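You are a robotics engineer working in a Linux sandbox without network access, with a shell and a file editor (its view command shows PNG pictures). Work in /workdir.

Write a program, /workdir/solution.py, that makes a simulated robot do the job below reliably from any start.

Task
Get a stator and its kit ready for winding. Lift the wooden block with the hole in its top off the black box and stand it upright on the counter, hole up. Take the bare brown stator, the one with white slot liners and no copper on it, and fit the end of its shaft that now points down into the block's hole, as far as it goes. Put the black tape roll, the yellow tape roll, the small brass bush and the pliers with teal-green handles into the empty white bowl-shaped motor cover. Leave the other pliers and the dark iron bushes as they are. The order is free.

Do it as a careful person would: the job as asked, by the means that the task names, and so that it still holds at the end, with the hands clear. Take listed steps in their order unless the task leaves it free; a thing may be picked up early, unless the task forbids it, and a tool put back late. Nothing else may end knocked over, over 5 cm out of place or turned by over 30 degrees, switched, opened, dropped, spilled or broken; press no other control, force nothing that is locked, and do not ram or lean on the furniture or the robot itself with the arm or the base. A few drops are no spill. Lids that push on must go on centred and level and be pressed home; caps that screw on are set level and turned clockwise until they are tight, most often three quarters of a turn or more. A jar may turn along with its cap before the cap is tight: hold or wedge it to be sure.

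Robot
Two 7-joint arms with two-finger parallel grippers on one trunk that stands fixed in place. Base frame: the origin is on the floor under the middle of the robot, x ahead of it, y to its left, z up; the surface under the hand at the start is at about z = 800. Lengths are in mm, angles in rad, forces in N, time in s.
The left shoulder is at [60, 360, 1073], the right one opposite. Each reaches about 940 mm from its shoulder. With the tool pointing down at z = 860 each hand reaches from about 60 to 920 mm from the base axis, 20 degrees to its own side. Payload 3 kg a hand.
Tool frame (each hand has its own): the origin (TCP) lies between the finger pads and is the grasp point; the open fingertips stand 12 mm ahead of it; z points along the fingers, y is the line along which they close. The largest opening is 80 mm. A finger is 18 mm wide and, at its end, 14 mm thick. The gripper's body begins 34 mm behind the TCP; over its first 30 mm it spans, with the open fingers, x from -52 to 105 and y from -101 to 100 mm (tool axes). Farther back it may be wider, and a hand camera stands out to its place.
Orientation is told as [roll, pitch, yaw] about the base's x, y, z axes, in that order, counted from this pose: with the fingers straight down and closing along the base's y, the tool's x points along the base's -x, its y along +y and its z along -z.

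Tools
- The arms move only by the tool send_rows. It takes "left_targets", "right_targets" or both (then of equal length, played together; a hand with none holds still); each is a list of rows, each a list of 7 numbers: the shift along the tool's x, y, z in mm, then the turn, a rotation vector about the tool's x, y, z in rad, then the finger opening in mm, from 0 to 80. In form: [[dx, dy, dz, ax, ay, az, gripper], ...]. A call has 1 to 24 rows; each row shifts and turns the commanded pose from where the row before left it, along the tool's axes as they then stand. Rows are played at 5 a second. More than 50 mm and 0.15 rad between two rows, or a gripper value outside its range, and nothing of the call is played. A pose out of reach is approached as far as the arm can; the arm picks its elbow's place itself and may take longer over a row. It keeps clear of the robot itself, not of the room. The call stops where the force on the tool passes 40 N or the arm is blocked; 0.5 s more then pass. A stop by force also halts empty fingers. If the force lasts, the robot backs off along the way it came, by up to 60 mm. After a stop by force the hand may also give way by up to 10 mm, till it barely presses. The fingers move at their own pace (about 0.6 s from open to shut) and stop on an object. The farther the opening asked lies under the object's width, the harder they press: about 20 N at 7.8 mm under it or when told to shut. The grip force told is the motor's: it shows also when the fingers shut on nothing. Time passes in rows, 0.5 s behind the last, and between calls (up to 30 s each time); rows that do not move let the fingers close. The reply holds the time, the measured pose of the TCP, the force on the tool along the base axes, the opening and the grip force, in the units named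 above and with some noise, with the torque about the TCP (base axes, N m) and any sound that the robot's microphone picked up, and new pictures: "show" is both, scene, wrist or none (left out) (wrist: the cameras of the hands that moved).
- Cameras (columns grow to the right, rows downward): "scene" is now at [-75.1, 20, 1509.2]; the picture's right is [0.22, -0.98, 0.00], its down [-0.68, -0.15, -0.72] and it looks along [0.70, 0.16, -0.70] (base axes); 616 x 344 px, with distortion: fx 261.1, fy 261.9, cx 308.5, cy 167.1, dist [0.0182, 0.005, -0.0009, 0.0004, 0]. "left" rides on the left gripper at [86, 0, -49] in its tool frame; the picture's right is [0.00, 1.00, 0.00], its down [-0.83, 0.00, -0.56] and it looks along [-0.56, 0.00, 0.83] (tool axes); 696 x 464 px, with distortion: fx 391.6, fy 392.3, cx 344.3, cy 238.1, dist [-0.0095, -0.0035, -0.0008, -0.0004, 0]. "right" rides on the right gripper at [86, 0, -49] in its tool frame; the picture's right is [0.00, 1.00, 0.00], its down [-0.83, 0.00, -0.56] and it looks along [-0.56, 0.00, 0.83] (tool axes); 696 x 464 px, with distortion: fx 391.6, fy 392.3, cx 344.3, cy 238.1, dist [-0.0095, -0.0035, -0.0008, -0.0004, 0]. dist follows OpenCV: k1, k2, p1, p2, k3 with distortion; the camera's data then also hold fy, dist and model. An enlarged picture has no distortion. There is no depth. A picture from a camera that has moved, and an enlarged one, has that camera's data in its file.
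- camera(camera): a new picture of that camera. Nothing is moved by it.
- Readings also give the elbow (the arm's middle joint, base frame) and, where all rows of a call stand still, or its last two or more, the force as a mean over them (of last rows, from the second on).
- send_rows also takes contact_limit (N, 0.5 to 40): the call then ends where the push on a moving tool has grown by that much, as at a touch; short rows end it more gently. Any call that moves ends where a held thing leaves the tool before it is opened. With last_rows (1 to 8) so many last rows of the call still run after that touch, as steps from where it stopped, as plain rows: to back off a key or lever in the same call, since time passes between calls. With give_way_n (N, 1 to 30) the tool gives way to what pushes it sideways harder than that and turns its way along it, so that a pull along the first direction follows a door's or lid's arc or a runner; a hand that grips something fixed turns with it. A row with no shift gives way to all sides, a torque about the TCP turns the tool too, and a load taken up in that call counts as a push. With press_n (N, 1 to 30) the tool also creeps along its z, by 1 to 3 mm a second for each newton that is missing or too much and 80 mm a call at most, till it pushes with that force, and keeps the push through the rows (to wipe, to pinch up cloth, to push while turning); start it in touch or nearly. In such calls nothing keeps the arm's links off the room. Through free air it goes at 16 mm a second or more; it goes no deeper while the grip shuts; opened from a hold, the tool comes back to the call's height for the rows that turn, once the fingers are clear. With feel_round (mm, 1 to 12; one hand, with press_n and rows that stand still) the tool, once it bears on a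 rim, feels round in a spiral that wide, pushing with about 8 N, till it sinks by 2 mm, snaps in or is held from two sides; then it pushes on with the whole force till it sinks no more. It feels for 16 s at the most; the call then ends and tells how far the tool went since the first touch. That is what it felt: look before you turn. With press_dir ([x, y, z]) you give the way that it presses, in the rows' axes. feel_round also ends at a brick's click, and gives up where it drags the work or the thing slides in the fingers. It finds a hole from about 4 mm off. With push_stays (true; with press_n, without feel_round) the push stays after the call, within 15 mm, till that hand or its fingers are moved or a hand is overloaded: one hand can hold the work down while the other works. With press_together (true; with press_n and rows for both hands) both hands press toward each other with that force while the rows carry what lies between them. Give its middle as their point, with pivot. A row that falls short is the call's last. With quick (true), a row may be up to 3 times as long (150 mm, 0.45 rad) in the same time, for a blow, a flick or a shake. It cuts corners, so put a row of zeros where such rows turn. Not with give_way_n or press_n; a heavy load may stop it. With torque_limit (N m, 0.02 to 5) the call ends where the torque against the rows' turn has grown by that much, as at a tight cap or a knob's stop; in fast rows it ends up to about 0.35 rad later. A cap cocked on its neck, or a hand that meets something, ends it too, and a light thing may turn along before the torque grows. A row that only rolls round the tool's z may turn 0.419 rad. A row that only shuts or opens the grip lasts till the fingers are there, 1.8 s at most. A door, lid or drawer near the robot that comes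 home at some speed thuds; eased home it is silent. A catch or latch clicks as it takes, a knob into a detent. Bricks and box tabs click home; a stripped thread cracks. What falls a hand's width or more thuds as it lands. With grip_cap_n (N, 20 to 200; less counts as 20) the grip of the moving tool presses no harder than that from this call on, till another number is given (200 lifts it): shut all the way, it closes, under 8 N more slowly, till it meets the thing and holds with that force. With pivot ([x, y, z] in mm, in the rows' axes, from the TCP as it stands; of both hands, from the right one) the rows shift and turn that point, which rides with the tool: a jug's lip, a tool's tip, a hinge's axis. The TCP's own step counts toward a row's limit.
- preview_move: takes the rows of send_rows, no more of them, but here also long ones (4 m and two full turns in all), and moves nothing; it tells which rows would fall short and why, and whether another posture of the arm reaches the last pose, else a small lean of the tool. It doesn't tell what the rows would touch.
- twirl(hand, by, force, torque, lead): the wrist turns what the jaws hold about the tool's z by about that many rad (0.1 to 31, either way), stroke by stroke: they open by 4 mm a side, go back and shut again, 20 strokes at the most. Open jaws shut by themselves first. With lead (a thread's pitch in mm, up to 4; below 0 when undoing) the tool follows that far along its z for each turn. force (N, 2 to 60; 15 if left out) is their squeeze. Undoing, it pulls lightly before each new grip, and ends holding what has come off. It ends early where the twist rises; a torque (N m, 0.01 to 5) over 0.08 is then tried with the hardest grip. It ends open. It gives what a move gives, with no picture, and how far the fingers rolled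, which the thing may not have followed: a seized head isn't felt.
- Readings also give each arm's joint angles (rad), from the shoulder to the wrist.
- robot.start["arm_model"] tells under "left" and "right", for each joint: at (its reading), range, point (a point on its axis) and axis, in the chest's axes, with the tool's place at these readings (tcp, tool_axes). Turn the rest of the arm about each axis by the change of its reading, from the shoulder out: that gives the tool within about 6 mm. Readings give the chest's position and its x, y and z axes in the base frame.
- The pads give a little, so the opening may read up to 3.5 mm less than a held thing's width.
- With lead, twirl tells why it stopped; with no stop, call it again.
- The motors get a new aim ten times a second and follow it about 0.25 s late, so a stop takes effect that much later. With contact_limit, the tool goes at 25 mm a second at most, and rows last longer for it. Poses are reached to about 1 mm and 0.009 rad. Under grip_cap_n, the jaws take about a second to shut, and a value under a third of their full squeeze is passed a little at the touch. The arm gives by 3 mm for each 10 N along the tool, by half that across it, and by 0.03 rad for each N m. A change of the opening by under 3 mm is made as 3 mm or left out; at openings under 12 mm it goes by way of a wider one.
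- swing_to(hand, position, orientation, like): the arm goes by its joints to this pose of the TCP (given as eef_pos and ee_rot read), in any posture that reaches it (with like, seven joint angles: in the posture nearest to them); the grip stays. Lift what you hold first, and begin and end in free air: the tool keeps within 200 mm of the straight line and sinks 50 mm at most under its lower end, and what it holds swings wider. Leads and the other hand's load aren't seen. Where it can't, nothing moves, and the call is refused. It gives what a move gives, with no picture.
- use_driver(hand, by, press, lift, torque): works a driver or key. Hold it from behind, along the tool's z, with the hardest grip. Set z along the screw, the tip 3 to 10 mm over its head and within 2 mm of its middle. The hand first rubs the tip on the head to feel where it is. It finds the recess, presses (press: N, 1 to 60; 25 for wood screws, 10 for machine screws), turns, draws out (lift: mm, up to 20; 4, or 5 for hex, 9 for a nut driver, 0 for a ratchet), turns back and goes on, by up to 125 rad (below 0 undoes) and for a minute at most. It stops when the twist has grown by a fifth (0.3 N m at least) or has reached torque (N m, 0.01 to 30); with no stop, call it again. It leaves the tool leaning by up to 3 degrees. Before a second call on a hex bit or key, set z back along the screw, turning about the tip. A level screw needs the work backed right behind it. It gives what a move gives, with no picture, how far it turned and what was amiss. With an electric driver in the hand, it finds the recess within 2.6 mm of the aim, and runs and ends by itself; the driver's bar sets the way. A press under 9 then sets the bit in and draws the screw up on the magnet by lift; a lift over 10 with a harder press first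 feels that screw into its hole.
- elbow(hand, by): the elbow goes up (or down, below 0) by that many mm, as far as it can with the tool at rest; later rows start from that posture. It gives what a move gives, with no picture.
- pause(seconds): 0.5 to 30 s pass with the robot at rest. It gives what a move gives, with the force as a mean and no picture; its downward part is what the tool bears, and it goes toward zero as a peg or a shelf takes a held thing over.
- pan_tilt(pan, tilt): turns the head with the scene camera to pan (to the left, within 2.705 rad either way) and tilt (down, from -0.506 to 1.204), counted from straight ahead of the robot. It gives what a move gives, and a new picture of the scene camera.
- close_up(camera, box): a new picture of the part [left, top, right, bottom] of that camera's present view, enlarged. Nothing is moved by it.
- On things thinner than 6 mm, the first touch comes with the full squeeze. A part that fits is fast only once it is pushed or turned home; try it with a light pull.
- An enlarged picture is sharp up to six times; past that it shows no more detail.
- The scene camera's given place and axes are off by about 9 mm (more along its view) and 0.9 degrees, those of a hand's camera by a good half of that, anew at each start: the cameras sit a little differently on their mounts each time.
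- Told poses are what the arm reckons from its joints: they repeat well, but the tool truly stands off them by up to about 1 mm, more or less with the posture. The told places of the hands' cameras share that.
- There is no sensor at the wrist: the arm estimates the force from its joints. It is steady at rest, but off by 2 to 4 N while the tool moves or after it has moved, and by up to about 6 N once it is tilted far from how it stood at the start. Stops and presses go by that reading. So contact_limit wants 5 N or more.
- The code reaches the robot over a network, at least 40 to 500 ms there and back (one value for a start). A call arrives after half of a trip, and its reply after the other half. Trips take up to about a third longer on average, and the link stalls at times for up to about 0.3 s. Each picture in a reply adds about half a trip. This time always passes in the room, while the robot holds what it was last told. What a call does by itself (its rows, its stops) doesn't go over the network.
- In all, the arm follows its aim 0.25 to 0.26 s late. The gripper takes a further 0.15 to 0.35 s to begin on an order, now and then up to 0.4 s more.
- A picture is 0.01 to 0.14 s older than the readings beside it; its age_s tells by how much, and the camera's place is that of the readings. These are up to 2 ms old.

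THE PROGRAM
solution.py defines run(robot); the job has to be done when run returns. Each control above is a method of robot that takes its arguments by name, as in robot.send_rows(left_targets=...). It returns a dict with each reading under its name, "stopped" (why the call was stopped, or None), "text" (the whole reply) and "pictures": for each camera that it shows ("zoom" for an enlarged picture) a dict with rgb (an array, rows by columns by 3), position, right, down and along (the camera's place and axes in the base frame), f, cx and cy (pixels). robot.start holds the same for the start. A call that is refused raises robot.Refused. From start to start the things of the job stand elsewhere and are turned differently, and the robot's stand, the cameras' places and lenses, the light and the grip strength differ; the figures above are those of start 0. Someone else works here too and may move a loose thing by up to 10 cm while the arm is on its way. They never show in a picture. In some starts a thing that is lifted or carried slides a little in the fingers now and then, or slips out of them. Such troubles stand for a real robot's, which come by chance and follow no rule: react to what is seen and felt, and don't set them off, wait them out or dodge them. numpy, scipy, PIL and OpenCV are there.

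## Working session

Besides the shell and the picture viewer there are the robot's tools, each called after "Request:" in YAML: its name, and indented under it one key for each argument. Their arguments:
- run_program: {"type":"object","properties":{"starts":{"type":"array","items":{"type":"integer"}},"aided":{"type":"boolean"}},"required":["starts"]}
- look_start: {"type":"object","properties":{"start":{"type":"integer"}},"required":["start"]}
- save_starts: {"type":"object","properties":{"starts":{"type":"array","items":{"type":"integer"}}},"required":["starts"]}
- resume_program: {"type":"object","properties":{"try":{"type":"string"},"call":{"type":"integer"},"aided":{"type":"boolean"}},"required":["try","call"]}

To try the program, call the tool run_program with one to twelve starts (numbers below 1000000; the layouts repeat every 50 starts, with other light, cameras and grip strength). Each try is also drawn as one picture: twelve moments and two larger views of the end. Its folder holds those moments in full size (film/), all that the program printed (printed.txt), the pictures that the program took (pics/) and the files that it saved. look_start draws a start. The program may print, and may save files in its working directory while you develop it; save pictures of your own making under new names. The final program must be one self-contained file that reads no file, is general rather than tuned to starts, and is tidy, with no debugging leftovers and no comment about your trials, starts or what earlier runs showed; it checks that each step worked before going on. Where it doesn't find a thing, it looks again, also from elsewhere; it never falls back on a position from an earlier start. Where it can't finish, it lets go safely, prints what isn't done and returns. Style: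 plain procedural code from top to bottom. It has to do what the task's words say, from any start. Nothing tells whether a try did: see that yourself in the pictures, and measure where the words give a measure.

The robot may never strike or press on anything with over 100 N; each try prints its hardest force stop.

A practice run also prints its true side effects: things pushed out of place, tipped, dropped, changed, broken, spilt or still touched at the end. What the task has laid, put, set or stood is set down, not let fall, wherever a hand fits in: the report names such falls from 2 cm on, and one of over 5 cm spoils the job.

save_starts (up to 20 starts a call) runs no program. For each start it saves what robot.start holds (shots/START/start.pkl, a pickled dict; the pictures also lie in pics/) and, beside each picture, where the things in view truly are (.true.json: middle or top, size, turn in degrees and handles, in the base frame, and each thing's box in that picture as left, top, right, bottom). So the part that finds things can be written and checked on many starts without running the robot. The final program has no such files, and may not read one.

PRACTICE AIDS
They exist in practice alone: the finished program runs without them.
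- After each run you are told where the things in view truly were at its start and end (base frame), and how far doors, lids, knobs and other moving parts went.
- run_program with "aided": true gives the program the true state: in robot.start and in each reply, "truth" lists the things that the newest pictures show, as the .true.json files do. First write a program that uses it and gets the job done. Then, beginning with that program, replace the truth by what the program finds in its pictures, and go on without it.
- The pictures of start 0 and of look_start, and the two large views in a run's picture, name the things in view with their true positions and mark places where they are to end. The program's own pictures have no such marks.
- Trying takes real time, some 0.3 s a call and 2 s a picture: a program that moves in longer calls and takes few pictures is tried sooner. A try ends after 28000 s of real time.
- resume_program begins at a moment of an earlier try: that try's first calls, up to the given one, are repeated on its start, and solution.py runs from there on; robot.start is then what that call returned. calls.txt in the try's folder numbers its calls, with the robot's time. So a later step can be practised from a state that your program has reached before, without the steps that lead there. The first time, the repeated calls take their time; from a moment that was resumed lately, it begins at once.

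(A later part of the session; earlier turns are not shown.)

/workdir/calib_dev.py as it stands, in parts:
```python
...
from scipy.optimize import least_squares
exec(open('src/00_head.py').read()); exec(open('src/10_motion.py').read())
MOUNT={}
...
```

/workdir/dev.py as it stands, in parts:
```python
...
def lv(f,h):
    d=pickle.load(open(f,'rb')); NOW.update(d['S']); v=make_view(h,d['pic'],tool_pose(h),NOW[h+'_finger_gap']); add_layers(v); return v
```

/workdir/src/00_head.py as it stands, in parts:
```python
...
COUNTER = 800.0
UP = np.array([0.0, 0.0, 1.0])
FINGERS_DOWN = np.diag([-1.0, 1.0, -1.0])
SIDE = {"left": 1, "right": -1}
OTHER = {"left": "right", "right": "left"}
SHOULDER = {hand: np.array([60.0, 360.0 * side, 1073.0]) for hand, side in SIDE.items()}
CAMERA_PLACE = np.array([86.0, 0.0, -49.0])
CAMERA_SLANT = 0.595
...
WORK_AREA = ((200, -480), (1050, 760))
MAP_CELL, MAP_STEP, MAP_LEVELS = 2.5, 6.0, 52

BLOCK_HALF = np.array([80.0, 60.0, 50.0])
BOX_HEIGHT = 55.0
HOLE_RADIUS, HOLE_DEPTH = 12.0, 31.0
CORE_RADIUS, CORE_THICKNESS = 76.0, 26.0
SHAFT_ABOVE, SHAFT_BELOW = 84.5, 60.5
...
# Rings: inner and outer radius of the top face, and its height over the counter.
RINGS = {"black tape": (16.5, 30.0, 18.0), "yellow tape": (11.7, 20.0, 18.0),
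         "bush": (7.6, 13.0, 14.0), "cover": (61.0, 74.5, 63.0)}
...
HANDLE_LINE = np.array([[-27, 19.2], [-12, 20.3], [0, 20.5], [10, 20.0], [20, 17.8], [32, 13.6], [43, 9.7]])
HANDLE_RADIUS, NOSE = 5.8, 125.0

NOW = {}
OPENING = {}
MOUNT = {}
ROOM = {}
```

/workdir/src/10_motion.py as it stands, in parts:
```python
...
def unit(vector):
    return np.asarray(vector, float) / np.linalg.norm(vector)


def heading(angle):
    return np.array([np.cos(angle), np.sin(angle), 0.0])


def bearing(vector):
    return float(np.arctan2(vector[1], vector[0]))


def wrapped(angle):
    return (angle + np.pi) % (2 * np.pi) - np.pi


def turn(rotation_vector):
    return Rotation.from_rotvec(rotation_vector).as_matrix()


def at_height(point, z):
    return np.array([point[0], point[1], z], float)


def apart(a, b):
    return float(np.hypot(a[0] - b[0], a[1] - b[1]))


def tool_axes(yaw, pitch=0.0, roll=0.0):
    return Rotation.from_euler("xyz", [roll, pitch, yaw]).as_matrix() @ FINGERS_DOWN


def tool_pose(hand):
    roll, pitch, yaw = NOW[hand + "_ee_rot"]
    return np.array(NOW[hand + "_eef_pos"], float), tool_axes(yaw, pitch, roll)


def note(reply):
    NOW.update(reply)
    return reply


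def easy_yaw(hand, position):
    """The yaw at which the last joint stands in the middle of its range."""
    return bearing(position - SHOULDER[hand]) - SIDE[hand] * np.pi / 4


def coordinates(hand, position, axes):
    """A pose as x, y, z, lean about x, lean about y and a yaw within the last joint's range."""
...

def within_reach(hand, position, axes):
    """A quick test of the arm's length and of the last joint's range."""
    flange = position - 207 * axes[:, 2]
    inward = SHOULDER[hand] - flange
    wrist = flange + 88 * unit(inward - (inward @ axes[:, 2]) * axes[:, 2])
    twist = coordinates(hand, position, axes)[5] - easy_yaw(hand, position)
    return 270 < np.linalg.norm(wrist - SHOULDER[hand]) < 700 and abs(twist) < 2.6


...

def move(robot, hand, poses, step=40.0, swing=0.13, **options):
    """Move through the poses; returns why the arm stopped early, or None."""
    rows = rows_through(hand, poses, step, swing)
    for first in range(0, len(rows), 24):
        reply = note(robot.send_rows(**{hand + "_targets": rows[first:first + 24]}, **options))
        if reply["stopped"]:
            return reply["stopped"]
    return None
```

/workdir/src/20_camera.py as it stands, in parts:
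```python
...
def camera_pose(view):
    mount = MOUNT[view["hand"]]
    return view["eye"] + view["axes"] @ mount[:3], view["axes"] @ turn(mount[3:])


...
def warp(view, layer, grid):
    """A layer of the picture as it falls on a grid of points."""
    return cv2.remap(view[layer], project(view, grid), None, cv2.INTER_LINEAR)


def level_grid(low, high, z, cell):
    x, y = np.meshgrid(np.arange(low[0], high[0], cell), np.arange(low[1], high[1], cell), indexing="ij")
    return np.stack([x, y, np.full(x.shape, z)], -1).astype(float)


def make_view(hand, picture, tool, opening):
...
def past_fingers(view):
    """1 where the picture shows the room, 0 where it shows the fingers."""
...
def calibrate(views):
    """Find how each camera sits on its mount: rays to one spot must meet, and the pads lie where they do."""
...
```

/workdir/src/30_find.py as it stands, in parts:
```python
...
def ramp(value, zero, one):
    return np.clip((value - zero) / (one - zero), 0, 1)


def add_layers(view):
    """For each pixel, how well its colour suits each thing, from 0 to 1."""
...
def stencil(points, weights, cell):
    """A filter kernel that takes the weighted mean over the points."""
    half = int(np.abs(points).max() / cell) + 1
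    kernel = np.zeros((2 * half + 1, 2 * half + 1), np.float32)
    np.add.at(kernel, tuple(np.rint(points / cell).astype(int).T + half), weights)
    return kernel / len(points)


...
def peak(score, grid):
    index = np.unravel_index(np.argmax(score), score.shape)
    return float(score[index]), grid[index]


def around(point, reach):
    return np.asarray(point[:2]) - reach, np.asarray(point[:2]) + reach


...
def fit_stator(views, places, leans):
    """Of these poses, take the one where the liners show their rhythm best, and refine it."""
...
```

View /workdir/v/a.png

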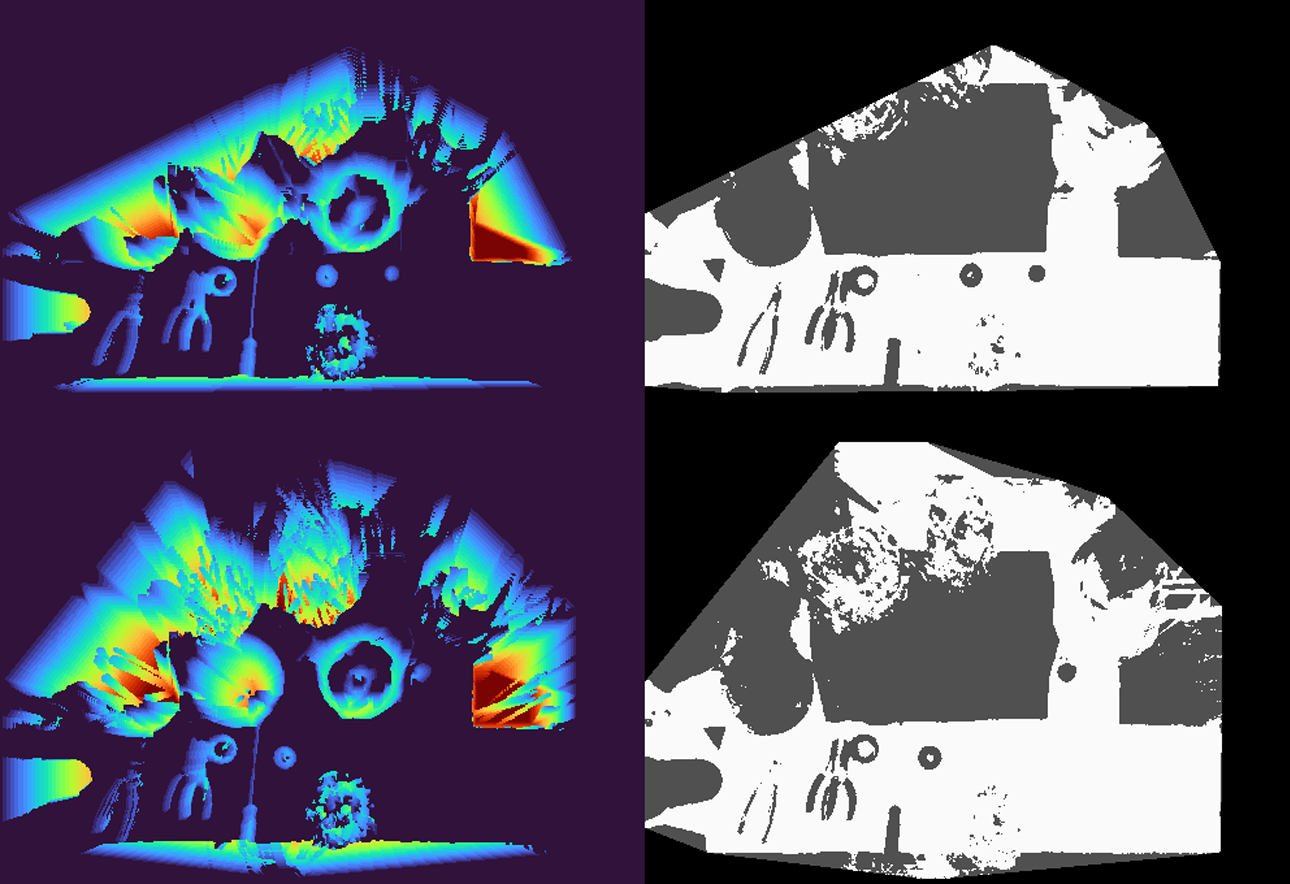

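```bash
cd /workdir; cat > src/40_room.py <<'E'
# ---------------------------------------------------------------- what stands in the way

def relief(name, thing, grow=0.0):
    """The height of one thing over the counter, on the map's grid."""
    offset = ROOM["grid"] - at_height(thing["at"], COUNTER)
    radius = np.linalg.norm(offset, axis=2)
    top = thing["at"][2] - COUNTER
    if name == "cover":
        return (radius < RINGS[name][1] + grow) * np.interp(radius, (48, 60), (18, top))
    if name in RINGS:
        return (radius < RINGS[name][1] + 2 + grow) * top
    if name == "stator":
        axis = thing["axis"]
        rise = -(offset @ axis) / axis[2]
        along = np.clip(offset @ axis / (1 - axis[2] ** 2 + 1e-9), 0, SHAFT_ABOVE)
        shaft = np.linalg.norm(offset[..., :2] - along[..., None] * axis[:2], axis=2) < 10 + grow
        core = np.hypot(radius, rise) < CORE_RADIUS + grow + np.maximum(rise, 0) / 3
        return np.maximum(core * np.maximum(top + rise, 1), shaft * (top + SHAFT_ABOVE * axis[2] + 4))
    x, y, _ = np.moveaxis(offset @ turn(UP * thing["yaw"]), 2, 0)
    if name == "pliers":
        half_width = np.interp(x, (10, 60, NOSE), (26, 12, 5)) + grow
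        return ((x > HANDLE_LINE[0, 0] - grow) & (x < NOSE + grow) & (np.abs(y) < half_width)) * (top + 8)
    return ((np.abs(x) < BLOCK_HALF[0] + grow) & (np.abs(y) < BLOCK_HALF[1] + grow)) * top


def map_room(views):
    """Map the bare counter and the height of the clutter on it."""
    grid = ROOM["grid"] = level_grid(*WORK_AREA, COUNTER, MAP_CELL)
    seen = np.array([warp(view, "room", grid) > 0.99 for view in views])
    wood = np.array([cv2.blur(warp(view, "counter", grid), (2, 2)) > 0.5 for view in views]) & seen
    logs = np.ma.array([warp(view, "log", grid) for view in views], mask=np.repeat(~seen[..., None], 3, 3))
    logs -= np.ma.median((logs - np.ma.median(logs, 0)).reshape(len(views), -1, 3), 1)[:, None, None]
    offsets = np.abs(logs - np.ma.median(logs, 0)).max(3).filled(1)
    agree = np.array([cv2.blur(offset, (3, 3)) < 0.08 for offset in offsets])
    flat = ndimage.binary_opening(agree.sum(0) >= np.maximum(3, 0.5 * seen.sum(0)), np.ones((7, 7)))
    bare = wood.sum(0) >= np.maximum(2, 0.4 * seen.sum(0))
    extent = np.zeros(bare.shape, np.uint8)
    cells = np.argwhere(ndimage.binary_opening(bare, np.ones((25, 25))))[:, ::-1]
    if len(cells):
        cv2.fillConvexPoly(extent, cv2.convexHull(np.vstack([cells, cells + [0, len(grid)]]).astype(np.int32)), 1)
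    inner = cv2.erode(extent, np.ones((7, 7)))

    # The air between a camera and ground that it sees is free; where only other things are seen is clutter.
    free, barred = np.zeros((2, MAP_LEVELS, *bare.shape), np.uint8)
    for view, sees, ground in zip(views, seen, (wood & (offsets < 0.2)) | (agree & flat)):
        eye = camera_pose(view)[0]
        foot = (eye[:2] - WORK_AREA[0]) / MAP_CELL
        sight = (sees.astype(np.uint8) + ndimage.binary_opening(ground, np.ones((3, 3)))) * inner
        for level in range(MAP_LEVELS):
            k = (eye[2] - COUNTER) / (eye[2] - COUNTER - (level + 0.5) * MAP_STEP)
            spread = np.array([[k, 0, (1 - k) * foot[1]], [0, k, (1 - k) * foot[0]]])
            through = cv2.warpAffine(sight, spread, sight.shape[::-1], flags=cv2.INTER_NEAREST | cv2.WARP_INVERSE_MAP)
            free[level] += through == 2
            barred[level] += through == 1
    clutter = np.zeros(bare.shape)
    for level in range(MAP_LEVELS):
        borne = (clutter == level * MAP_STEP) | (level * MAP_STEP < 60)
        clutter[borne & (free[level] == 0) & (barred[level] >= 2)] = (level + 1) * MAP_STEP
    for name, thing in THINGS.items():
        under = relief(name, thing, 7.0) > 0
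        clutter[under] = 0
        bare |= under & (name in KIT)
    ROOM.update(bare=ndimage.binary_closing(bare, np.ones((3, 3))) & (extent > 0), clutter=clutter)


def heights(skip, margin):
    """The height of all but one thing over the counter, each grown by the margin."""
    top = np.max([ROOM["clutter"]] + [relief(name, thing) for name, thing in THINGS.items() if name != skip], 0)
    size = 2 * int(round(margin / MAP_CELL)) + 1
    top = cv2.dilate(top, cv2.getStructuringElement(cv2.MORPH_ELLIPSE, (size, size)))
    return top + margin * (top > 0)


def sinking(points, top):
    """How far each point lies under the mapped surface."""
    cells = np.clip(np.rint((points[..., :2] - WORK_AREA[0]) / MAP_CELL).astype(int), 0, np.array(top.shape) - 1)
    return COUNTER + top[cells[..., 0], cells[..., 1]] - points[..., 2]


def box_points(x, y, z, step=9.0):
    axes = [np.linspace(low, high, int(abs(high - low) / step) + 2) for low, high in (x, y)]
    return np.array(list(itertools.product(*axes, z)), float)


def hand_points(opening):
    """Points on the fingers, the gripper's body, its camera and the wrist, in the tool's axes."""
    parts = [box_points((-26, 26), (-101, 101), (-34,)), box_points((-33, 33), (-103, 103), (-60, -100), 20),
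             box_points((-52, -30), (-25, 25), (-39, -78)), box_points((70, 105), (-17, 17), (-34, -60)),
             box_points((33, 70), (-6, 6), (-58,)), box_points((-50, 50), (-50, 50), (-110, -160), 20)]
    for side in (-1, 1):
        near = side * opening / 2
        parts += [box_points((-9, 9), (near, near + side * 14), (FINGERTIP,), 5),
                  box_points((-11, 11), (near + side * 14, near + side * 26), (-22,), 6)]
    return np.vstack(parts)


def crowding(pose, points, tops):
    """0 where the points have ample room in this pose; over 4 where they touch something."""
    spots = pose[0] + points @ pose[1].T
    depths = [ramp(sinking(spots, top), 0, 8) for top in tops]
    return sum(weight * (depth.max() + 10 * depth.mean()) for weight, depth in zip((6, 1.5, 0.5), depths))


def margins(skip):
    return [heights(skip, margin) for margin in (0.0, 5.0, 12.5)]
E
python3 - <<'E'
s=open('src/00_head.py').read()
s=s.replace("2.5, 6.0, 52","2.5, 6.0, 32").replace("ROOM = {}","ROOM = {}\nTHINGS = {}").replace("CAMERA_PLACE =","FINGERTIP = 12.0\nCAMERA_PLACE =")
s=s.replace("\nNOW = {}",'''
KIT = ("yellow tape", "black tape", "bush", "pliers")
# How wide the fingers open to take each thing, and the least and most they read when they hold it.
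GRIPS = {"yellow tape": (54, 36, 43), "black tape": (26, 10, 19), "bush": (46, 22, 34),
         "pliers": (62, 44, 56), "block": (58, 44, 54), "stator": (50, 12, 19)}
# Where each ring goes in the cover: its angle from the pliers' nose and its distance from the middle.
BERTHS = {"yellow tape": (-1.57, 24.0), "black tape": (1.57, 21.5), "bush": (-2.9, 25.0)}
LEAST_SCORE = {"yellow tape": 0.2, "black tape": 0.2, "bush": 0.25, "cover": 0.18,
               "pliers": 0.5, "block": 0.22, "stator": 0.14}

NOW = {}''')
open('src/00_head.py','w').write(s)
s=open('src/10_motion.py').read()
a=s.index("def within_reach"); b=s.index("def move(")
s=s[:a]+'''def strain(hand, position, axes):
    """Near 0 for an easy pose, rising toward the arm's length and the last joint's ends, infinite past them."""
    flange = position - 207 * axes[:, 2]
    inward = SHOULDER[hand] - flange
    wrist = flange + 88 * unit(inward - (inward @ axes[:, 2]) * axes[:, 2])
    stretch = np.linalg.norm(wrist - SHOULDER[hand])
    twist = abs(coordinates(hand, position, axes)[5] - easy_yaw(hand, position))
    if not (240 < stretch < 710 and twist < 2.68):
        return np.inf
    return 2 * ramp(stretch, 620, 710) ** 2 + ramp(stretch, 300, 240) + 0.1 * twist + ramp(twist, 2.3, 2.68)


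def poses_between(hand, start, goal, step, swing):
    begin = coordinates(hand, *start)
    way = coordinates(hand, *goal) - begin
    count = int(max(np.linalg.norm(way[:3]) / step, np.linalg.norm(way[3:]) / swing)) + 1
    return [(c[:3], turn([c[3], c[4], 0]) @ tool_axes(c[5])) for c in np.linspace(begin, begin + way, count + 1)[1:]]


def rows_through(hand, poses, step, swing):
    """Rows that take the tool from where it stands through the poses."""
    path = [tool_pose(hand)]
    for goal in poses:
        path += poses_between(hand, path[-1], goal, step, swing)
    return [[float(v) for v in (*(axes.T @ (new_position - position)),
                                *Rotation.from_matrix(axes.T @ new_axes).as_rotvec(), OPENING[hand])]
            for (position, axes), (new_position, new_axes) in zip(path, path[1:])]


'''+s[b:]+'''

def shifted(pose, by):
    return pose[0] + by, pose[1]


def short_of(hand, pose):
    position, axes = tool_pose(hand)
    return np.linalg.norm(position - pose[0]) + 30 * Rotation.from_matrix(axes.T @ pose[1]).magnitude()


def settle(robot, hand, pose):
    """Take out what a long move has left over; tells whether the tool is there."""
    for _ in range(3):
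        if short_of(hand, pose) < 1.0 or short_of(hand, pose) > 25 or move(robot, hand, [pose]):
            break
    return short_of(hand, pose) < 3.0


def feel_to(robot, hand, pose, force):
    """Go slowly to the pose or till a touch, which has to repeat to count; returns the way that is left."""
    for _ in range(4):
        before = tool_pose(hand)
        if not move(robot, hand, [pose], step=10, contact_limit=force) or short_of(hand, before) < 2.5:
            break
    return np.linalg.norm(tool_pose(hand)[0] - pose[0])


def set_fingers(robot, hand, opening):
    OPENING[hand] = float(min(opening, 80))
    note(robot.send_rows(**{hand + "_targets": [[0, 0, 0, 0, 0, 0, OPENING[hand]]] * 3}))
    return NOW[hand + "_finger_gap"]


def holds(hand):
    return OPENING[hand] == 0 and NOW[hand + "_finger_gap"] > 4
'''
open('src/10_motion.py','w').write(s)
s=open('src/30_find.py').read()
s+='''

def find(views, name, area):
    finder = {"block": find_block, "pliers": find_pliers, "stator": find_stator}.get(name, find_ring)
    thing = finder(views, name, area)
    return thing if thing["score"] > LEAST_SCORE[name] else None
'''
open('src/30_find.py','w').write(s)
E
cat > src/50_look.py <<'E'
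# ---------------------------------------------------------------- going about and looking

def travel(robot, hand, goal, load=None, step=40.0):
    """Go to the pose just high enough to clear everything; load holds a carried thing's points in the tool's axes."""
    start = tool_pose(hand)
    level = max(start[0][2], goal[0][2])
    if "clutter" in ROOM:
        points = hand_points(80) if load is None else np.vstack([hand_points(80), load])
        top = heights(None, 15.0)
        level = 8 + max(position[2] + sinking(position + points @ axes.T, top).max()
                        for position, axes in [start] + poses_between(hand, start, goal, 15, 0.15))
    corners = [(at_height(position, level), axes) for position, axes in (start, goal) if position[2] < level]
    return move(robot, hand, corners + [goal], step) is None and short_of(hand, goal) < 25


def park(robot, hand):
    rest = np.array([400.0, 430.0 * SIDE[hand], COUNTER + 440]), tool_axes(0)
    if short_of(hand, rest) > 25:
        position, axes = tool_pose(hand)
        move(robot, hand, [(at_height(position, max(position[2], COUNTER + 250)), axes), rest])


def look(robot, hand):
    picture = note(robot.camera(camera=hand))["pictures"][hand]
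    view = make_view(hand, picture, tool_pose(hand), NOW[hand + "_finger_gap"])
    add_layers(view)
    return view


def view_pose(hand, target, yaw, slant, height=440.0):
    """A pose in reach from which the hand's camera looks down at the target, and how far it had to draw back."""
    axes = tool_axes(yaw, CAMERA_SLANT - slant)
    position = at_height(target, COUNTER + height) - heading(yaw) * height * np.tan(slant) - axes @ CAMERA_PLACE
    easy = at_height(SHOULDER[hand] + [380, 0, 0], position[2])
    for share in np.linspace(0, 1, 21):
        if strain(hand, position + share * (easy - position), axes) < 1.8:
            break
    return (position + share * (easy - position), axes), share * apart(position, easy)


def look_at(robot, target, yaw, slant, hands=tuple(SIDE)):
    hand = min(hands, key=lambda h: view_pose(h, target, yaw, slant)[1] + 0.1 * apart(tool_pose(h)[0], target))
    park(robot, OTHER[hand])
    OPENING[hand] = 80.0
    travel(robot, hand, view_pose(hand, target, yaw, slant)[0])
    return look(robot, hand)


def look_round(robot, front):
    """Pictures of the whole counter from both hands; front is the x of its near edge."""
    return [look_at(robot, (front + x, y), yaw, slant, [hand]) for hand, x, y, yaw, slant in ROUND]


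def survey(robot):
    """Calibrate the cameras, find the things and map the counter."""
    first = look_at(robot, (520, -120), 0.0, 0.2, ["right"])
    grid = level_grid(*WORK_AREA, COUNTER, MAP_CELL)
    wood = ndimage.binary_opening(cv2.blur(warp(first, "counter", grid), (5, 5)) > 0.5, np.ones((15, 15)))
    ROOM["front"] = grid[np.argmax(wood.sum(1) > 0.5 * wood.sum(1).max()), 0, 0]
    views = [first] + look_round(robot, ROOM["front"])
    calibrate(views)
    for view in views:
        view["room"] = past_fingers(view)
    for name in LEAST_SCORE:
        remember(name, find(views, name, WORK_AREA))
    map_room(views)


def remember(name, thing):
    THINGS.pop(name, None)
    if thing:
        THINGS[name] = thing
        LAST_SEEN[name] = thing["at"]
        if name == "block" and not on_counter(thing):
            THINGS.setdefault("box", {"at": at_height(thing["at"], COUNTER + BOX_HEIGHT), "yaw": thing["yaw"]})
    return thing


def on_counter(block):
    return block["at"][2] < COUNTER + 2 * BLOCK_HALF[2] + 10


def locate(robot, name, hands=tuple(SIDE)):
    """Where the thing is. If that isn't known, look near where it last was, from several sides, then all round."""
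    if name not in THINGS and name in LAST_SEEN:
        views = []
        for yaw, slant in ((0.0, 0.2), (1.4, 0.3), (-1.4, 0.3)):
            views.append(look_at(robot, LAST_SEEN[name], yaw, slant, hands))
            if len(views) > 1 and remember(name, find(views, name, around(LAST_SEEN[name], 220))):
                break
    if name not in THINGS and len(hands) == 2:
        remember(name, find(look_round(robot, ROOM["front"] + 60), name, WORK_AREA))
    return THINGS.get(name)
E
cat > src/60_job.py <<'E'
# ---------------------------------------------------------------- taking hold

def grasp_pose(name, thing, yaw, pitch):
    """The tool's pose on the thing; for the block and the pliers, yaw counts from their own."""
    if name == "block":
        axes = tool_axes(thing["yaw"] + yaw)
        return thing["at"] - 6 * UP + np.sign(pitch) * axes[:, 1] * (BLOCK_HALF[1] + HOLE_RADIUS) / 2, axes
    if name == "stator":
        return thing["at"] + (SHAFT_ABOVE - 25) * thing["axis"], turn(lean_of(thing["axis"])) @ tool_axes(yaw)
    if name == "pliers":
        roll = np.clip(0.35 * thing["roll"], -0.12, 0.12) * np.cos(yaw)
        z = COUNTER + FINGERTIP + 0.5 + (GRIPS[name][0] / 2 + 14) * abs(roll)
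        return at_height(thing["at"], z), tool_axes(thing["yaw"] + yaw, pitch, roll)
    axes = tool_axes(yaw, pitch)
    position = at_height(thing["at"], COUNTER + FINGERTIP + 5)
    if name == "black tape":
        position -= axes[:, 1] * BERTHS[name][1]
    return position, axes


def lean_of(axis):
    hinge = np.cross(UP, axis)
    return hinge / max(np.linalg.norm(hinge), 1e-9) * np.arccos(np.clip(axis[2], -1, 1))


def plan_grasp(name):
    """The hand, yaw and pitch with the most room round them, and what that costs."""
    yaws, pitches = np.arange(-np.pi, np.pi, np.pi / 12), (0.0, -0.15, 0.15, -0.3, 0.3)
    if name in ("block", "pliers"):
        yaws = (0.0, np.pi)
    if name in ("block", "stator"):
        pitches = (-0.01, 0.01) if name == "block" else (0.0,)
    points, tops = hand_points(GRIPS[name][0]), margins(name)
    plans = []
    for hand in SIDE:
        onward = 0.0
        if name in KIT:
            onward = 0.003 * apart(THINGS["cover"]["at"], SHOULDER[hand])
        if name == "stator":
            onward = strain(hand, THINGS["block"]["at"] + 160 * UP, tool_axes(easy_yaw(hand, THINGS["block"]["at"])))
        for yaw, pitch in itertools.product(yaws, pitches):
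            pose = grasp_pose(name, THINGS[name], yaw, pitch)
            cost = onward + strain(hand, *pose) / 2 + strain(hand, *shifted(pose, 130 * UP)) / 2 + 3 * abs(pitch)
            cost += 5 * (name == "pliers" and yaw > 0)
            cost += 3 * sum(apart(p, pose[0]) < 15 and np.trace(axes.T @ pose[1]) > 2.8 for p, axes in BLOCKED)
            if np.isfinite(cost):
                tight = crowding(pose, points, tops)
                plans.append((cost + tight, tight, hand, yaw, pitch))
    return min(plans)[1:] if plans else None


def take(robot, name):
    """Come down on the thing, looking twice on the way, and grip it. Returns the hand, or None."""
    plan = locate(robot, name) and plan_grasp(name)
    if not plan:
        return None
    _, hand, yaw, pitch = plan
    opening, least, most = GRIPS[name]
    park(robot, OTHER[hand])
    OPENING[hand] = 80.0
    for distance in (130.0, 55.0):
        thing = THINGS[name]
        back = thing.get("axis", UP)
        hover = shifted(grasp_pose(name, thing, yaw, pitch), distance * back)
        if distance > 100:
            travel(robot, hand, hover)
        else:
            OPENING[hand] = opening
            move(robot, hand, [hover])
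        seen = remember(name, find([look(robot, hand)], name, around(thing["at"], distance)))
        if not seen or apart(seen["at"], thing["at"]) > 10:
            move(robot, hand, [shifted(hover, (130 - distance) * back)])
            return None
        if "yaw" in seen:
            change = wrapped(2 * (seen["yaw"] - thing["yaw"])) / 2 if name == "block" else seen["yaw"] - thing["yaw"]
            if abs(wrapped(change)) > 0.2:
                return None
            seen["yaw"] = thing["yaw"] + change
    pose = grasp_pose(name, THINGS[name], yaw, pitch)
    near = shifted(pose, (45 if name == "stator" else 25) * back)
    move(robot, hand, [near], step=15)
    if settle(robot, hand, near) and feel_to(robot, hand, pose, 7) < 4.5:
        if least < set_fingers(robot, hand, 0) < most:
            return hand
        set_fingers(robot, hand, opening)
    BLOCKED.append(pose)
    move(robot, hand, [shifted(tool_pose(hand), 100 * back)])
    return None


def in_hand(hand, points):
    position, axes = tool_pose(hand)
    return (np.asarray(points) - position) @ axes


def lost(robot, hand, name):
    """Whether the thing has left the fingers; if so, it has to be looked for under them."""
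    if holds(hand):
        return False
    print(f"The {name} slipped out of the fingers.")
    LAST_SEEN[name] = tool_pose(hand)[0]
    let_go(robot, hand, GRIPS[name][0])
    return True


def let_go(robot, hand, opening):
    set_fingers(robot, hand, opening)
    pose = tool_pose(hand)
    move(robot, hand, [shifted(pose, rise * UP) for rise in (8, 20, 40, 110)])


# ---------------------------------------------------------------- the kit

def plan_berth(hand, name, middle, level):
    """The best pose in which to let go inside the cover, and its cost.

    middle is the thing's place in the tool's axes; level is the tool's pitch and roll at which it lies level."""
    cover = THINGS["cover"]["at"]
    points, tops = hand_points(GRIPS[name][2]), margins("cover")
    rim = relief("cover", THINGS["cover"])
    plans = []
    for yaw in np.arange(-np.pi, np.pi, np.pi / 18):
        for pitch in (0.42, 0.3, 0.52, 0.62, -0.2, -0.3) if name == "pliers" else (0.0, -0.15, 0.15, -0.3, 0.3, 0.4):
            if name == "pliers":
                axes = tool_axes(yaw, level[0] + pitch, level[1])
                nose = yaw + np.pi * (pitch < 0)
                position = cover + 12 * UP + heading(nose) * (47 - NOSE * np.cos(pitch))
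                cost = 6 * abs(abs(pitch) - 0.42) + 1 - np.cos(nose - ROOM.get("nose", nose))
            else:
                axes = tool_axes(yaw, pitch)
                angle, out = BERTHS[name]
                wanted = heading(ROOM["nose"] + angle)
                way = axes[:, 1] if name == "black tape" else heading(yaw) * np.sign(heading(yaw) @ wanted + 1e-6)
                position = at_height(cover + out * way - axes @ middle, COUNTER + 38)
                cost = 2 * abs(pitch) + abs(pitch - level[0]) + 2 * (1 - way @ wanted)
            cost += strain(hand, position, axes) / 2 + strain(hand, position + 80 * UP, axes) / 2
            if np.isfinite(cost):
                cost += 0.2 * max(sinking(position + points @ axes.T, rim).max(), 0)
                plans.append((cost + crowding((position, axes), points, tops) / 2, (position, axes)))
    return min(plans, key=lambda plan: plan[0]) if plans else (np.inf, None)


def in_cover(view, name):
    """Whether the thing's colour shows inside the cover."""
    cover = THINGS["cover"]["at"]
    z, reach, least = {"pliers": (70, 100, 400), "black tape": (35, 50, 500),
                       "yellow tape": (35, 50, 150), "bush": (28, 48, 60)}[name]
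    grid = level_grid(*around(cover, reach), COUNTER + z, 1.0)
    colour = ndimage.binary_opening(warp(view, name, grid) * warp(view, "room", grid) > 0.5, np.ones((3, 3)))
    return np.sum(colour & (np.linalg.norm(grid[..., :2] - cover[:2], axis=2) < reach)) > least


def put_away(robot, name):
    """Put one thing of the kit into the cover; tells whether it is there."""
    if not locate(robot, "cover"):
        return False
    if "nose" not in ROOM:
        hand = min(SIDE, key=lambda h: apart(SHOULDER[h], LAST_SEEN.get("pliers", THINGS["cover"]["at"])))
        berth = plan_berth(hand, "pliers", np.zeros(3), (0, 0))[1]
        ROOM["nose"] = bearing(THINGS["cover"]["at"] - berth[0]) if berth else 0.0
    hand = take(robot, name)
    if not hand:
        return False
    thing, home = THINGS.pop(name), tool_pose(hand)
    roll, pitch, _ = NOW[hand + "_ee_rot"]
    if name == "pliers":
        shape = box_points((HANDLE_LINE[0, 0], NOSE), (-26, 26), (-12,)) @ turn(UP * thing["yaw"]).T
        level = pitch, -roll
    else:
        outer, height = RINGS[name][1:]
        shape = box_points((-outer, outer), (-outer, outer), (-height,))
        level = pitch, 0.0
    load, middle = in_hand(hand, thing["at"] + shape), in_hand(hand, thing["at"] - 9 * UP)
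    move(robot, hand, [shifted(home, rise * UP) for rise in (4, 12, 25, 45)])
    for _ in range(4):
        if lost(robot, hand, name):
            return False
        berth = locate(robot, "cover", [OTHER[hand]]) and plan_berth(hand, name, middle, level)[1]
        if not berth:
            break
        cover, over = THINGS["cover"], shifted(berth, 75 * UP)
        if not travel(robot, hand, over, load, 30):
            continue
        seen = remember("cover", find([look(robot, hand)], "cover", around(cover["at"], 130)))
        if not seen or apart(seen["at"], cover["at"]) > 8:
            continue
        berth = shifted(berth, seen["at"] - cover["at"])
        move(robot, hand, [shifted(berth, 50 * UP)])
        if holds(hand) and feel_to(robot, hand, shifted(berth, -12 * UP), 6) < 42 and holds(hand):
            let_go(robot, hand, NOW[hand + "_finger_gap"] + (10 if name == "pliers" else 5))
            LAST_SEEN[name] = cover["at"]
            return in_cover(look(robot, hand), name)
        if holds(hand):
            move(robot, hand, [over])
    put_back(robot, hand, name, home, load)
    return False


def put_back(robot, hand, name, home, load):
    """Set the thing down where it was taken."""
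    if holds(hand):
        park(robot, OTHER[hand])
        travel(robot, hand, shifted(home, 30 * UP), load, 25)
    if not lost(robot, hand, name):
        feel_to(robot, hand, home, 15)
        let_go(robot, hand, GRIPS[name][0])


# ---------------------------------------------------------------- the block

def plan_stand(hand, block):
    """Where to stand the held block: on bare counter, well away from its edges and from all else."""
    def room(mask):
        return cv2.distanceTransform(mask.astype(np.uint8), cv2.DIST_L2, 5) * MAP_CELL

    needed = [relief(name, thing) > 0 for name, thing in THINGS.items() if name != "box"]
    clear = room(ROOM["bare"] & (heights(None, 0.0) <= MAP_STEP))
    aside = room(~np.any(needed + [np.zeros(clear.shape)], 0))
    position, axes = tool_pose(hand)
    plans = []
    for spin in (0.0, np.pi / 2, -np.pi / 2, np.pi / 4, -np.pi / 4):
        footprint = box_points(*[(-half, half) for half in BLOCK_HALF[:2]], (0,), 4) @ turn(UP * (block["yaw"] + spin)).T
        kernel = (stencil(footprint[:, :2], 1.0, MAP_CELL) > 0).astype(np.uint8)
        least = cv2.erode(clear, kernel, borderValue=0)
        score = np.minimum(least, 40) + 0.25 * np.minimum(cv2.erode(aside, kernel), 110) - 4 * abs(spin)
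        score -= 0.02 * np.linalg.norm(ROOM["grid"] - block["at"], axis=2)
        best, spot = peak(np.where(least > 8, score, -np.inf), ROOM["grid"])
        spin = turn(UP * spin)
        pose = spot + 2 * BLOCK_HALF[2] * UP + spin @ (position - block["at"]), spin @ axes
        plans.append((best - 3 * strain(hand, *pose), pose))
    best, pose = max(plans, key=lambda plan: plan[0])
    return pose if np.isfinite(best) else None


def stand_block(robot):
    """Lift the block with one finger in its hole and one on its side, and stand it on the counter."""
    block = locate(robot, "block")
    if not block or on_counter(block):
        return bool(block)
    hand = take(robot, "block")
    if not hand:
        return False
    block, home = THINGS.pop("block"), tool_pose(hand)
    underside = box_points(*[(-half, half) for half in BLOCK_HALF[:2]], (-2 * BLOCK_HALF[2],))
    load = in_hand(hand, block["at"] + underside @ turn(UP * block["yaw"]).T)
    goal = plan_stand(hand, block)
    if goal and not move(robot, hand, [shifted(home, rise * UP) for rise in (2, 5, 10, 18)]):
        if travel(robot, hand, shifted(goal, 22 * UP), load, 20) and holds(hand):
            if feel_to(robot, hand, shifted(goal, -6 * UP), 14) < 22 and holds(hand):
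                let_go(robot, hand, GRIPS["block"][0])
                LAST_SEEN["block"] = goal[0]
                block = remember("block", find([look(robot, hand)], "block", around(goal[0], 40)))
                return bool(block) and on_counter(block)
    put_back(robot, hand, "block", home, load)
    return False


# ---------------------------------------------------------------- the stator

def upright_stator(view, near):
    """The stator where it hangs or stands about upright, the middle of its upper face near that point."""
    places = np.concatenate([level_grid(*around(near, 13), near[2] + dz, 2.5).reshape(-1, 3) for dz in (4, -4, -12, -20)])
    stator = fit_stator([view], places, [np.zeros(3)])
    return stator if stator["score"] > LEAST_SCORE["stator"] else None


def seated(stator, block):
    end = stator["at"] - SHAFT_BELOW * stator["axis"]
    return apart(end, block["at"]) < HOLE_RADIUS and abs(block["at"][2] - end[2] - HOLE_DEPTH) < 7


def seat_stator(robot):
    """Take the stator by its upper shaft, raise it on its lower end, and sink that to the bottom of the hole."""
    hand = locate(robot, "block") and take(robot, "stator")
    if not hand:
        return False
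    stator, (position, axes) = THINGS.pop("stator"), tool_pose(hand)
    end = stator["at"] - SHAFT_BELOW * stator["axis"]
    face = in_hand(hand, stator["at"])
    raising = []
    for share in np.linspace(0, 1, 11):
        swing = turn(-share * lean_of(stator["axis"]))
        raising.append((end + swing @ (position - end), swing @ axes))
    core = box_points((-CORE_RADIUS, CORE_RADIUS), (-CORE_RADIUS, CORE_RADIUS), (CORE_THICKNESS + 10,))
    load = face + np.vstack([core[np.hypot(*core.T[:2]) < CORE_RADIUS + 5], [0, 0, SHAFT_BELOW + 10]])
    move(robot, hand, raising[1:] + [shifted(raising[-1], rise * UP) for rise in (3, 8, 16, 30)])
    for _ in range(4):
        if lost(robot, hand, "stator"):
            return False
        block = locate(robot, "block", [OTHER[hand]])
        if not block:
            break
        yaw = coordinates(hand, *raising[-1])[5]
        middle = easy_yaw(hand, block["at"])
        axes = tool_axes(np.clip(yaw, middle - 2.2, middle + 2.2))
        over = block["at"] + (SHAFT_BELOW + 35) * UP - axes @ face, axes
        park(robot, OTHER[hand])
        if not travel(robot, hand, over, load, 20):
            continue
        held = upright_stator(look(robot, hand), over[0] + axes @ face)
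        if not held or not holds(hand):
            continue
        face = in_hand(hand, held["at"])
        axes = turn(-lean_of(held["axis"])) @ tool_pose(hand)[1]
        mouth = block["at"] + SHAFT_BELOW * UP - axes @ face, axes
        move(robot, hand, [shifted(mouth, 12 * UP)], step=10)
        settle(robot, hand, shifted(mouth, 12 * UP))
        if holds(hand) and feel_to(robot, hand, shifted(mouth, -20 * UP), 8) < 10 and holds(hand):
            if 2 < feel_to(robot, hand, shifted(mouth, -(HOLE_DEPTH + 8) * UP), 20) < 20 and holds(hand):
                let_go(robot, hand, GRIPS["stator"][0])
                LAST_SEEN["stator"] = block["at"]
                stator = upright_stator(look(robot, hand), block["at"] + (SHAFT_BELOW - HOLE_DEPTH + 8) * UP)
                return bool(stator) and seated(stator, block) and bool(remember("stator", stator))
        if holds(hand):
            move(robot, hand, [over], step=15)
            THINGS.pop("block")
    put_back(robot, hand, "stator", raising[-1], load)
    return False


# ---------------------------------------------------------------- the job

def run(robot):
    for store in (NOW, ROOM, THINGS, LAST_SEEN, BLOCKED):
        store.clear()
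    note(robot.start)
    for hand in SIDE:
        OPENING[hand], MOUNT[hand] = 80.0, np.zeros(6)
    survey(robot)
    done = set()
    early = [name for name in BERTHS if name in THINGS and "cover" in THINGS and (plan_grasp(name) or [9])[0] < 2.5]
    for name in (*early, "block", "stator", *KIT):
        for _ in range(5):
            if name in done or (name == "stator" and "block" not in done):
                break
            if stand_block(robot) if name == "block" else seat_stator(robot) if name == "stator" else put_away(robot, name):
                done.add(name)
    for hand in SIDE:
        park(robot, hand)
    missing = [name for name in ("block", "stator", *KIT) if name not in done]
    print("Not done: " + ", ".join(missing) if missing else "All done.")
E
python3 - <<'E'
s=open('src/00_head.py').read()
s=s.replace("THINGS = {}","THINGS = {}\nLAST_SEEN = {}\nBLOCKED = []").replace("\nNOW = {}",'''# The views of a look round: hand, target (x from the counter's near edge, y), yaw and slant.
ROUND = (("right", 180, -120, -1.2, 0.45), ("right", 300, -200, 0.0, 0.25), ("right", 190, 90, 0.0, 0.05),
         ("right", 360, 30, 0.0, 0.55), ("right", 240, 100, 1.5, 0.5), ("right", 150, -60, 2.7, 0.4),
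         ("left", 190, 400, 0.0, 0.1), ("left", 180, 380, 1.4, 0.45), ("left", 230, 170, 0.0, 0.05),
         ("left", 360, 270, 0.0, 0.55), ("left", 260, 150, -1.5, 0.5), ("left", 150, 260, -2.7, 0.4))

NOW = {}''')
open('src/00_head.py','w').write(s)
E
cat > debug_tail.py <<'E'


# DEBUG
import pickle as _pk, time as _tm
_LOG = open('log.txt', 'w'); _N = [0]
_TN = {'black tape': 'insulating tape roll', 'yellow tape': 'yellow tape roll', 'bush': 'brass shaft bush', 'cover': 'spare cover', 'block': 'wooden stator stand', 'stator': 'bare stator', 'pliers': 'teal nose pliers'}
def _f(x):
    if isinstance(x, dict): return '{' + ' '.join(f'{k}={_f(v)}' for k, v in x.items()) + '}' if 'rgb' not in x else 'view%s' % x.get('n')
    if isinstance(x, np.ndarray) and x.shape == (3, 3): return 'rpy' + _f(Rotation.from_matrix(x @ FINGERS_DOWN).as_euler('xyz'))
    if isinstance(x, np.ndarray) and x.size > 9: return 'arr'
    if isinstance(x, (np.ndarray, list, tuple)): return '[' + ','.join(_f(v) for v in x) + ']'
    if isinstance(x, (float, np.floating)): return '%.2f' % x if abs(x) < 4 else '%.1f' % x
    return str(x) if isinstance(x, (str, int, bool, np.bool_, type(None))) else ''
def _log(*a): print('%.0f' % NOW.get('time_s', 0), *a, file=_LOG, flush=True)
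def _truth(name):
    for t in NOW.get('truth') or []:
        if t['name'] == _TN.get(name): return 'TRUE %s %s %s' % (t.get('centre', t.get('top')), t.get('yaw'), t.get('tilt'))
    return ''
def _wrap(n):
    g = globals()[n]
    def w(*a, **k):
        r = g(*a, **k); extra = ''
        if n == 'look':
            _N[0] += 1; r['n'] = _N[0]
            _pk.dump({'view': {q: r[q] for q in ('hand', 'tool', 'opening', 'eye', 'axes', 'focal', 'centre', 'dist')}, 'jpg': cv2.imencode('.png', r['rgb'])[1], 'truth': NOW.get('truth')}, open('view%03d.pkl' % _N[0], 'wb')); return r
        if n == 'calibrate': _pk.dump(dict(MOUNT), open('mount.pkl', 'wb')); extra = _f(MOUNT)
        if n == 'map_room': _pk.dump(({q: v for q, v in ROOM.items() if q != 'grid'}, dict(THINGS)), open('room.pkl', 'wb'))
        if n == 'move':
            if r: _log('  STOP', a[1], r[:90], _f(tool_pose(a[1])[0]), NOW[a[1] + '_contact_force'])
            return r
        if n == 'note':
            s = [l for l in r.get('text', '').split('\n') if 'sound' in l or 'heard' in l]
            if s: _log('  SOUND', s)
            return r
        if n in ('feel_to', 'set_fingers', 'travel'): extra = _f(tool_pose(a[1])[0]) + ' F' + _f(NOW[a[1] + '_contact_force']) + ' gap %.1f' % NOW[a[1] + '_finger_gap']
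        if n in ('find', 'in_cover'): extra = _truth(a[1])
        if n == 'upright_stator': extra = _truth('stator')
        _log(n, _f([x for x in a if x is not a[0] or not hasattr(x, 'send_rows')][:2 if n in ('find', 'travel') else 4]), '->', _f(r), extra)
        return r
    globals()[n] = w
for _n in 'look calibrate map_room move note feel_to set_fingers travel find in_cover upright_stator plan_grasp plan_berth plan_stand take put_away stand_block seat_stator'.split(): _wrap(_n)
_run = run
def run(robot):
    _run(robot)
    if 'cover' in LAST_SEEN: look_at(robot, LAST_SEEN['cover'] + [-90, -110, 0], 0.0, 0.4, ['right']); park(robot, 'right')
    _log('cpu', _tm.process_time())
E
cat > build.sh <<'E'
#!/bin/bash
cd /workdir
python3 - "$1" <<'P'
import glob,sys
s='\n\n\n'.join(open(f).read().strip('\n') for f in sorted(glob.glob('src/*.py')))+'\n'
if sys.argv[1]!='final': s+=open('debug_tail.py').read()
open('solution.py','w').write(s); compile(s,'solution.py','exec')
P
E
chmod +x build.sh; ./build.sh; wc solution.py; df -h /workdir | tail -1
```

```text
 1127  6956 54466 solution.py
/dev/vda        252G  1.8G   80G   3% /
```

Request:
run_program:
  starts: [0]
  aided: true

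```text
start 0: the program ran to its end; ended at 1754 s after 782 calls; force stops 1, the hardest at 40 N; side effects: tape black was dropped, not set down; pliers green was dropped, not set down; picture: runs/009_start0/film.png
truly, at the start (base frame, mm): wooden stator stand middle [610.0, -230.0, 905.0], turned -90.0 degrees; bare stator middle [392.0, 90.0, 866.0], turned -82.0 degrees; stator stand hole top [610.0, -230.0, 924.0], turned -90.0 degrees; insulating tape roll middle [507.0, 331.0, 809.0], turned -90.0 degrees; spare cover top [640.0, 70.0, 807.0], turned -90.0 degrees; yellow tape roll middle [490.0, 210.0, 809.0], turned -90.0 degrees; brass shaft bush middle [515.0, 21.0, 807.0], turned 117.0 degrees; teal nose pliers middle [450.0, 365.0, 808.0], turned -5.0 degrees; slate fan motor shaft middle [618.0, 505.0, 920.0], turned to 0.0 degrees (shut 0.0, open 360.0); gold fan motor shaft middle [635.0, 302.0, 879.0], turned to 0.0 degrees (shut 0.0, open 360.0); gold fan motor middle [635.0, 302.0, 833.0], turned -70.0 degrees; bottle cap middle [447.0, 647.0, 1093.0], turned -30.0 degrees; slate fan motor middle [618.0, 505.0, 833.0], turned -40.0 degrees; wound stator middle [802.0, 342.0, 879.0], turned -80.0 degrees; teal nose pliers handle middle [433.0, 388.0, 816.0], turned to 1.0 degrees (shut 0.0, open 34.0); red nose pliers middle [455.0, 395.0, 805.0], turned -15.0 degrees
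truly, at the end (base frame, mm): wooden stator stand middle [454.0, -224.0, 850.0], turned -89.0 degrees; bare stator middle [452.0, -226.0, 931.0], turned -83.0 degrees; stator stand hole top [454.0, -224.0, 869.0], turned -89.0 degrees; insulating tape roll middle [631.0, 88.0, 825.0], turned -91.0 degrees; spare cover top [640.0, 70.0, 807.0], turned -90.0 degrees; yellow tape roll middle [620.0, 42.0, 825.0], turned 135.0 degrees; brass shaft bush middle [611.0, 105.0, 833.0], turned 37.0 degrees; teal nose pliers middle [543.0, 229.0, 812.0], turned -47.0 degrees; bottle cap middle [447.0, 647.0, 1093.0], turned -30.0 degrees; water bottle middle [447.0, 647.0, 949.0], turned -30.0 degrees; slate fan motor shaft middle [618.0, 505.0, 920.0], turned to 0.0 degrees (shut 0.0, open 360.0); red nose pliers handle middle [446.0, 419.0, 805.0], turned to 2.3 degrees (shut 0.0, open 34.0); red nose pliers middle [455.0, 395.0, 805.0], turned -14.0 degrees; pink combination pliers middle [428.0, 506.0, 807.0], turned -19.0 degrees; pink combination pliers handle middle [417.0, 539.0, 807.0], turned to 5.0 degrees (shut 0.0, open 34.0); gold fan motor shaft middle [635.0, 302.0, 879.0], turned to -0.0 degrees (shut 0.0, open 360.0)
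truly, parts that move: slate fan motor shaft turns from 0 (shut) to 360 (open) degrees: 0 at the start, 0 to 0 on the way, 0 at the end; gold fan motor shaft turns from 0 (shut) to 360 (open) degrees: 0 at the start, 0 to 0 on the way, -0 at the end; teal nose pliers handle turns from 0 (shut) to 34 (open) degrees: 1 at the start, -0 to 2.8 on the way, 2.8 at the end; brown fan motor shaft turns from 0 (shut) to 360 (open) degrees: 0 at the start, 0 to 0 on the way, 0 at the end; red nose pliers handle turns from 0 (shut) to 34 (open) degrees: 2 at the start, 1.9 to 2.3 on the way, 2.3 at the end; pink combination pliers handle turns from 0 (shut) to 34 (open) degrees: 5 at the start, 5 to 5 on the way, 5 at the end; capacitor drawer slides from 0 (shut) to 300 (open) mm: 0 at the start, 0 to 0 on the way, 0 at the end; bearing drawer slides from 0 (shut) to 300 (open) mm: 0 at the start, 0 to 0 on the way, 0 at the end
The black tape slipped out of the fingers.
The pliers slipped out of the fingers.
Not done: stator, black tape, pliers
```

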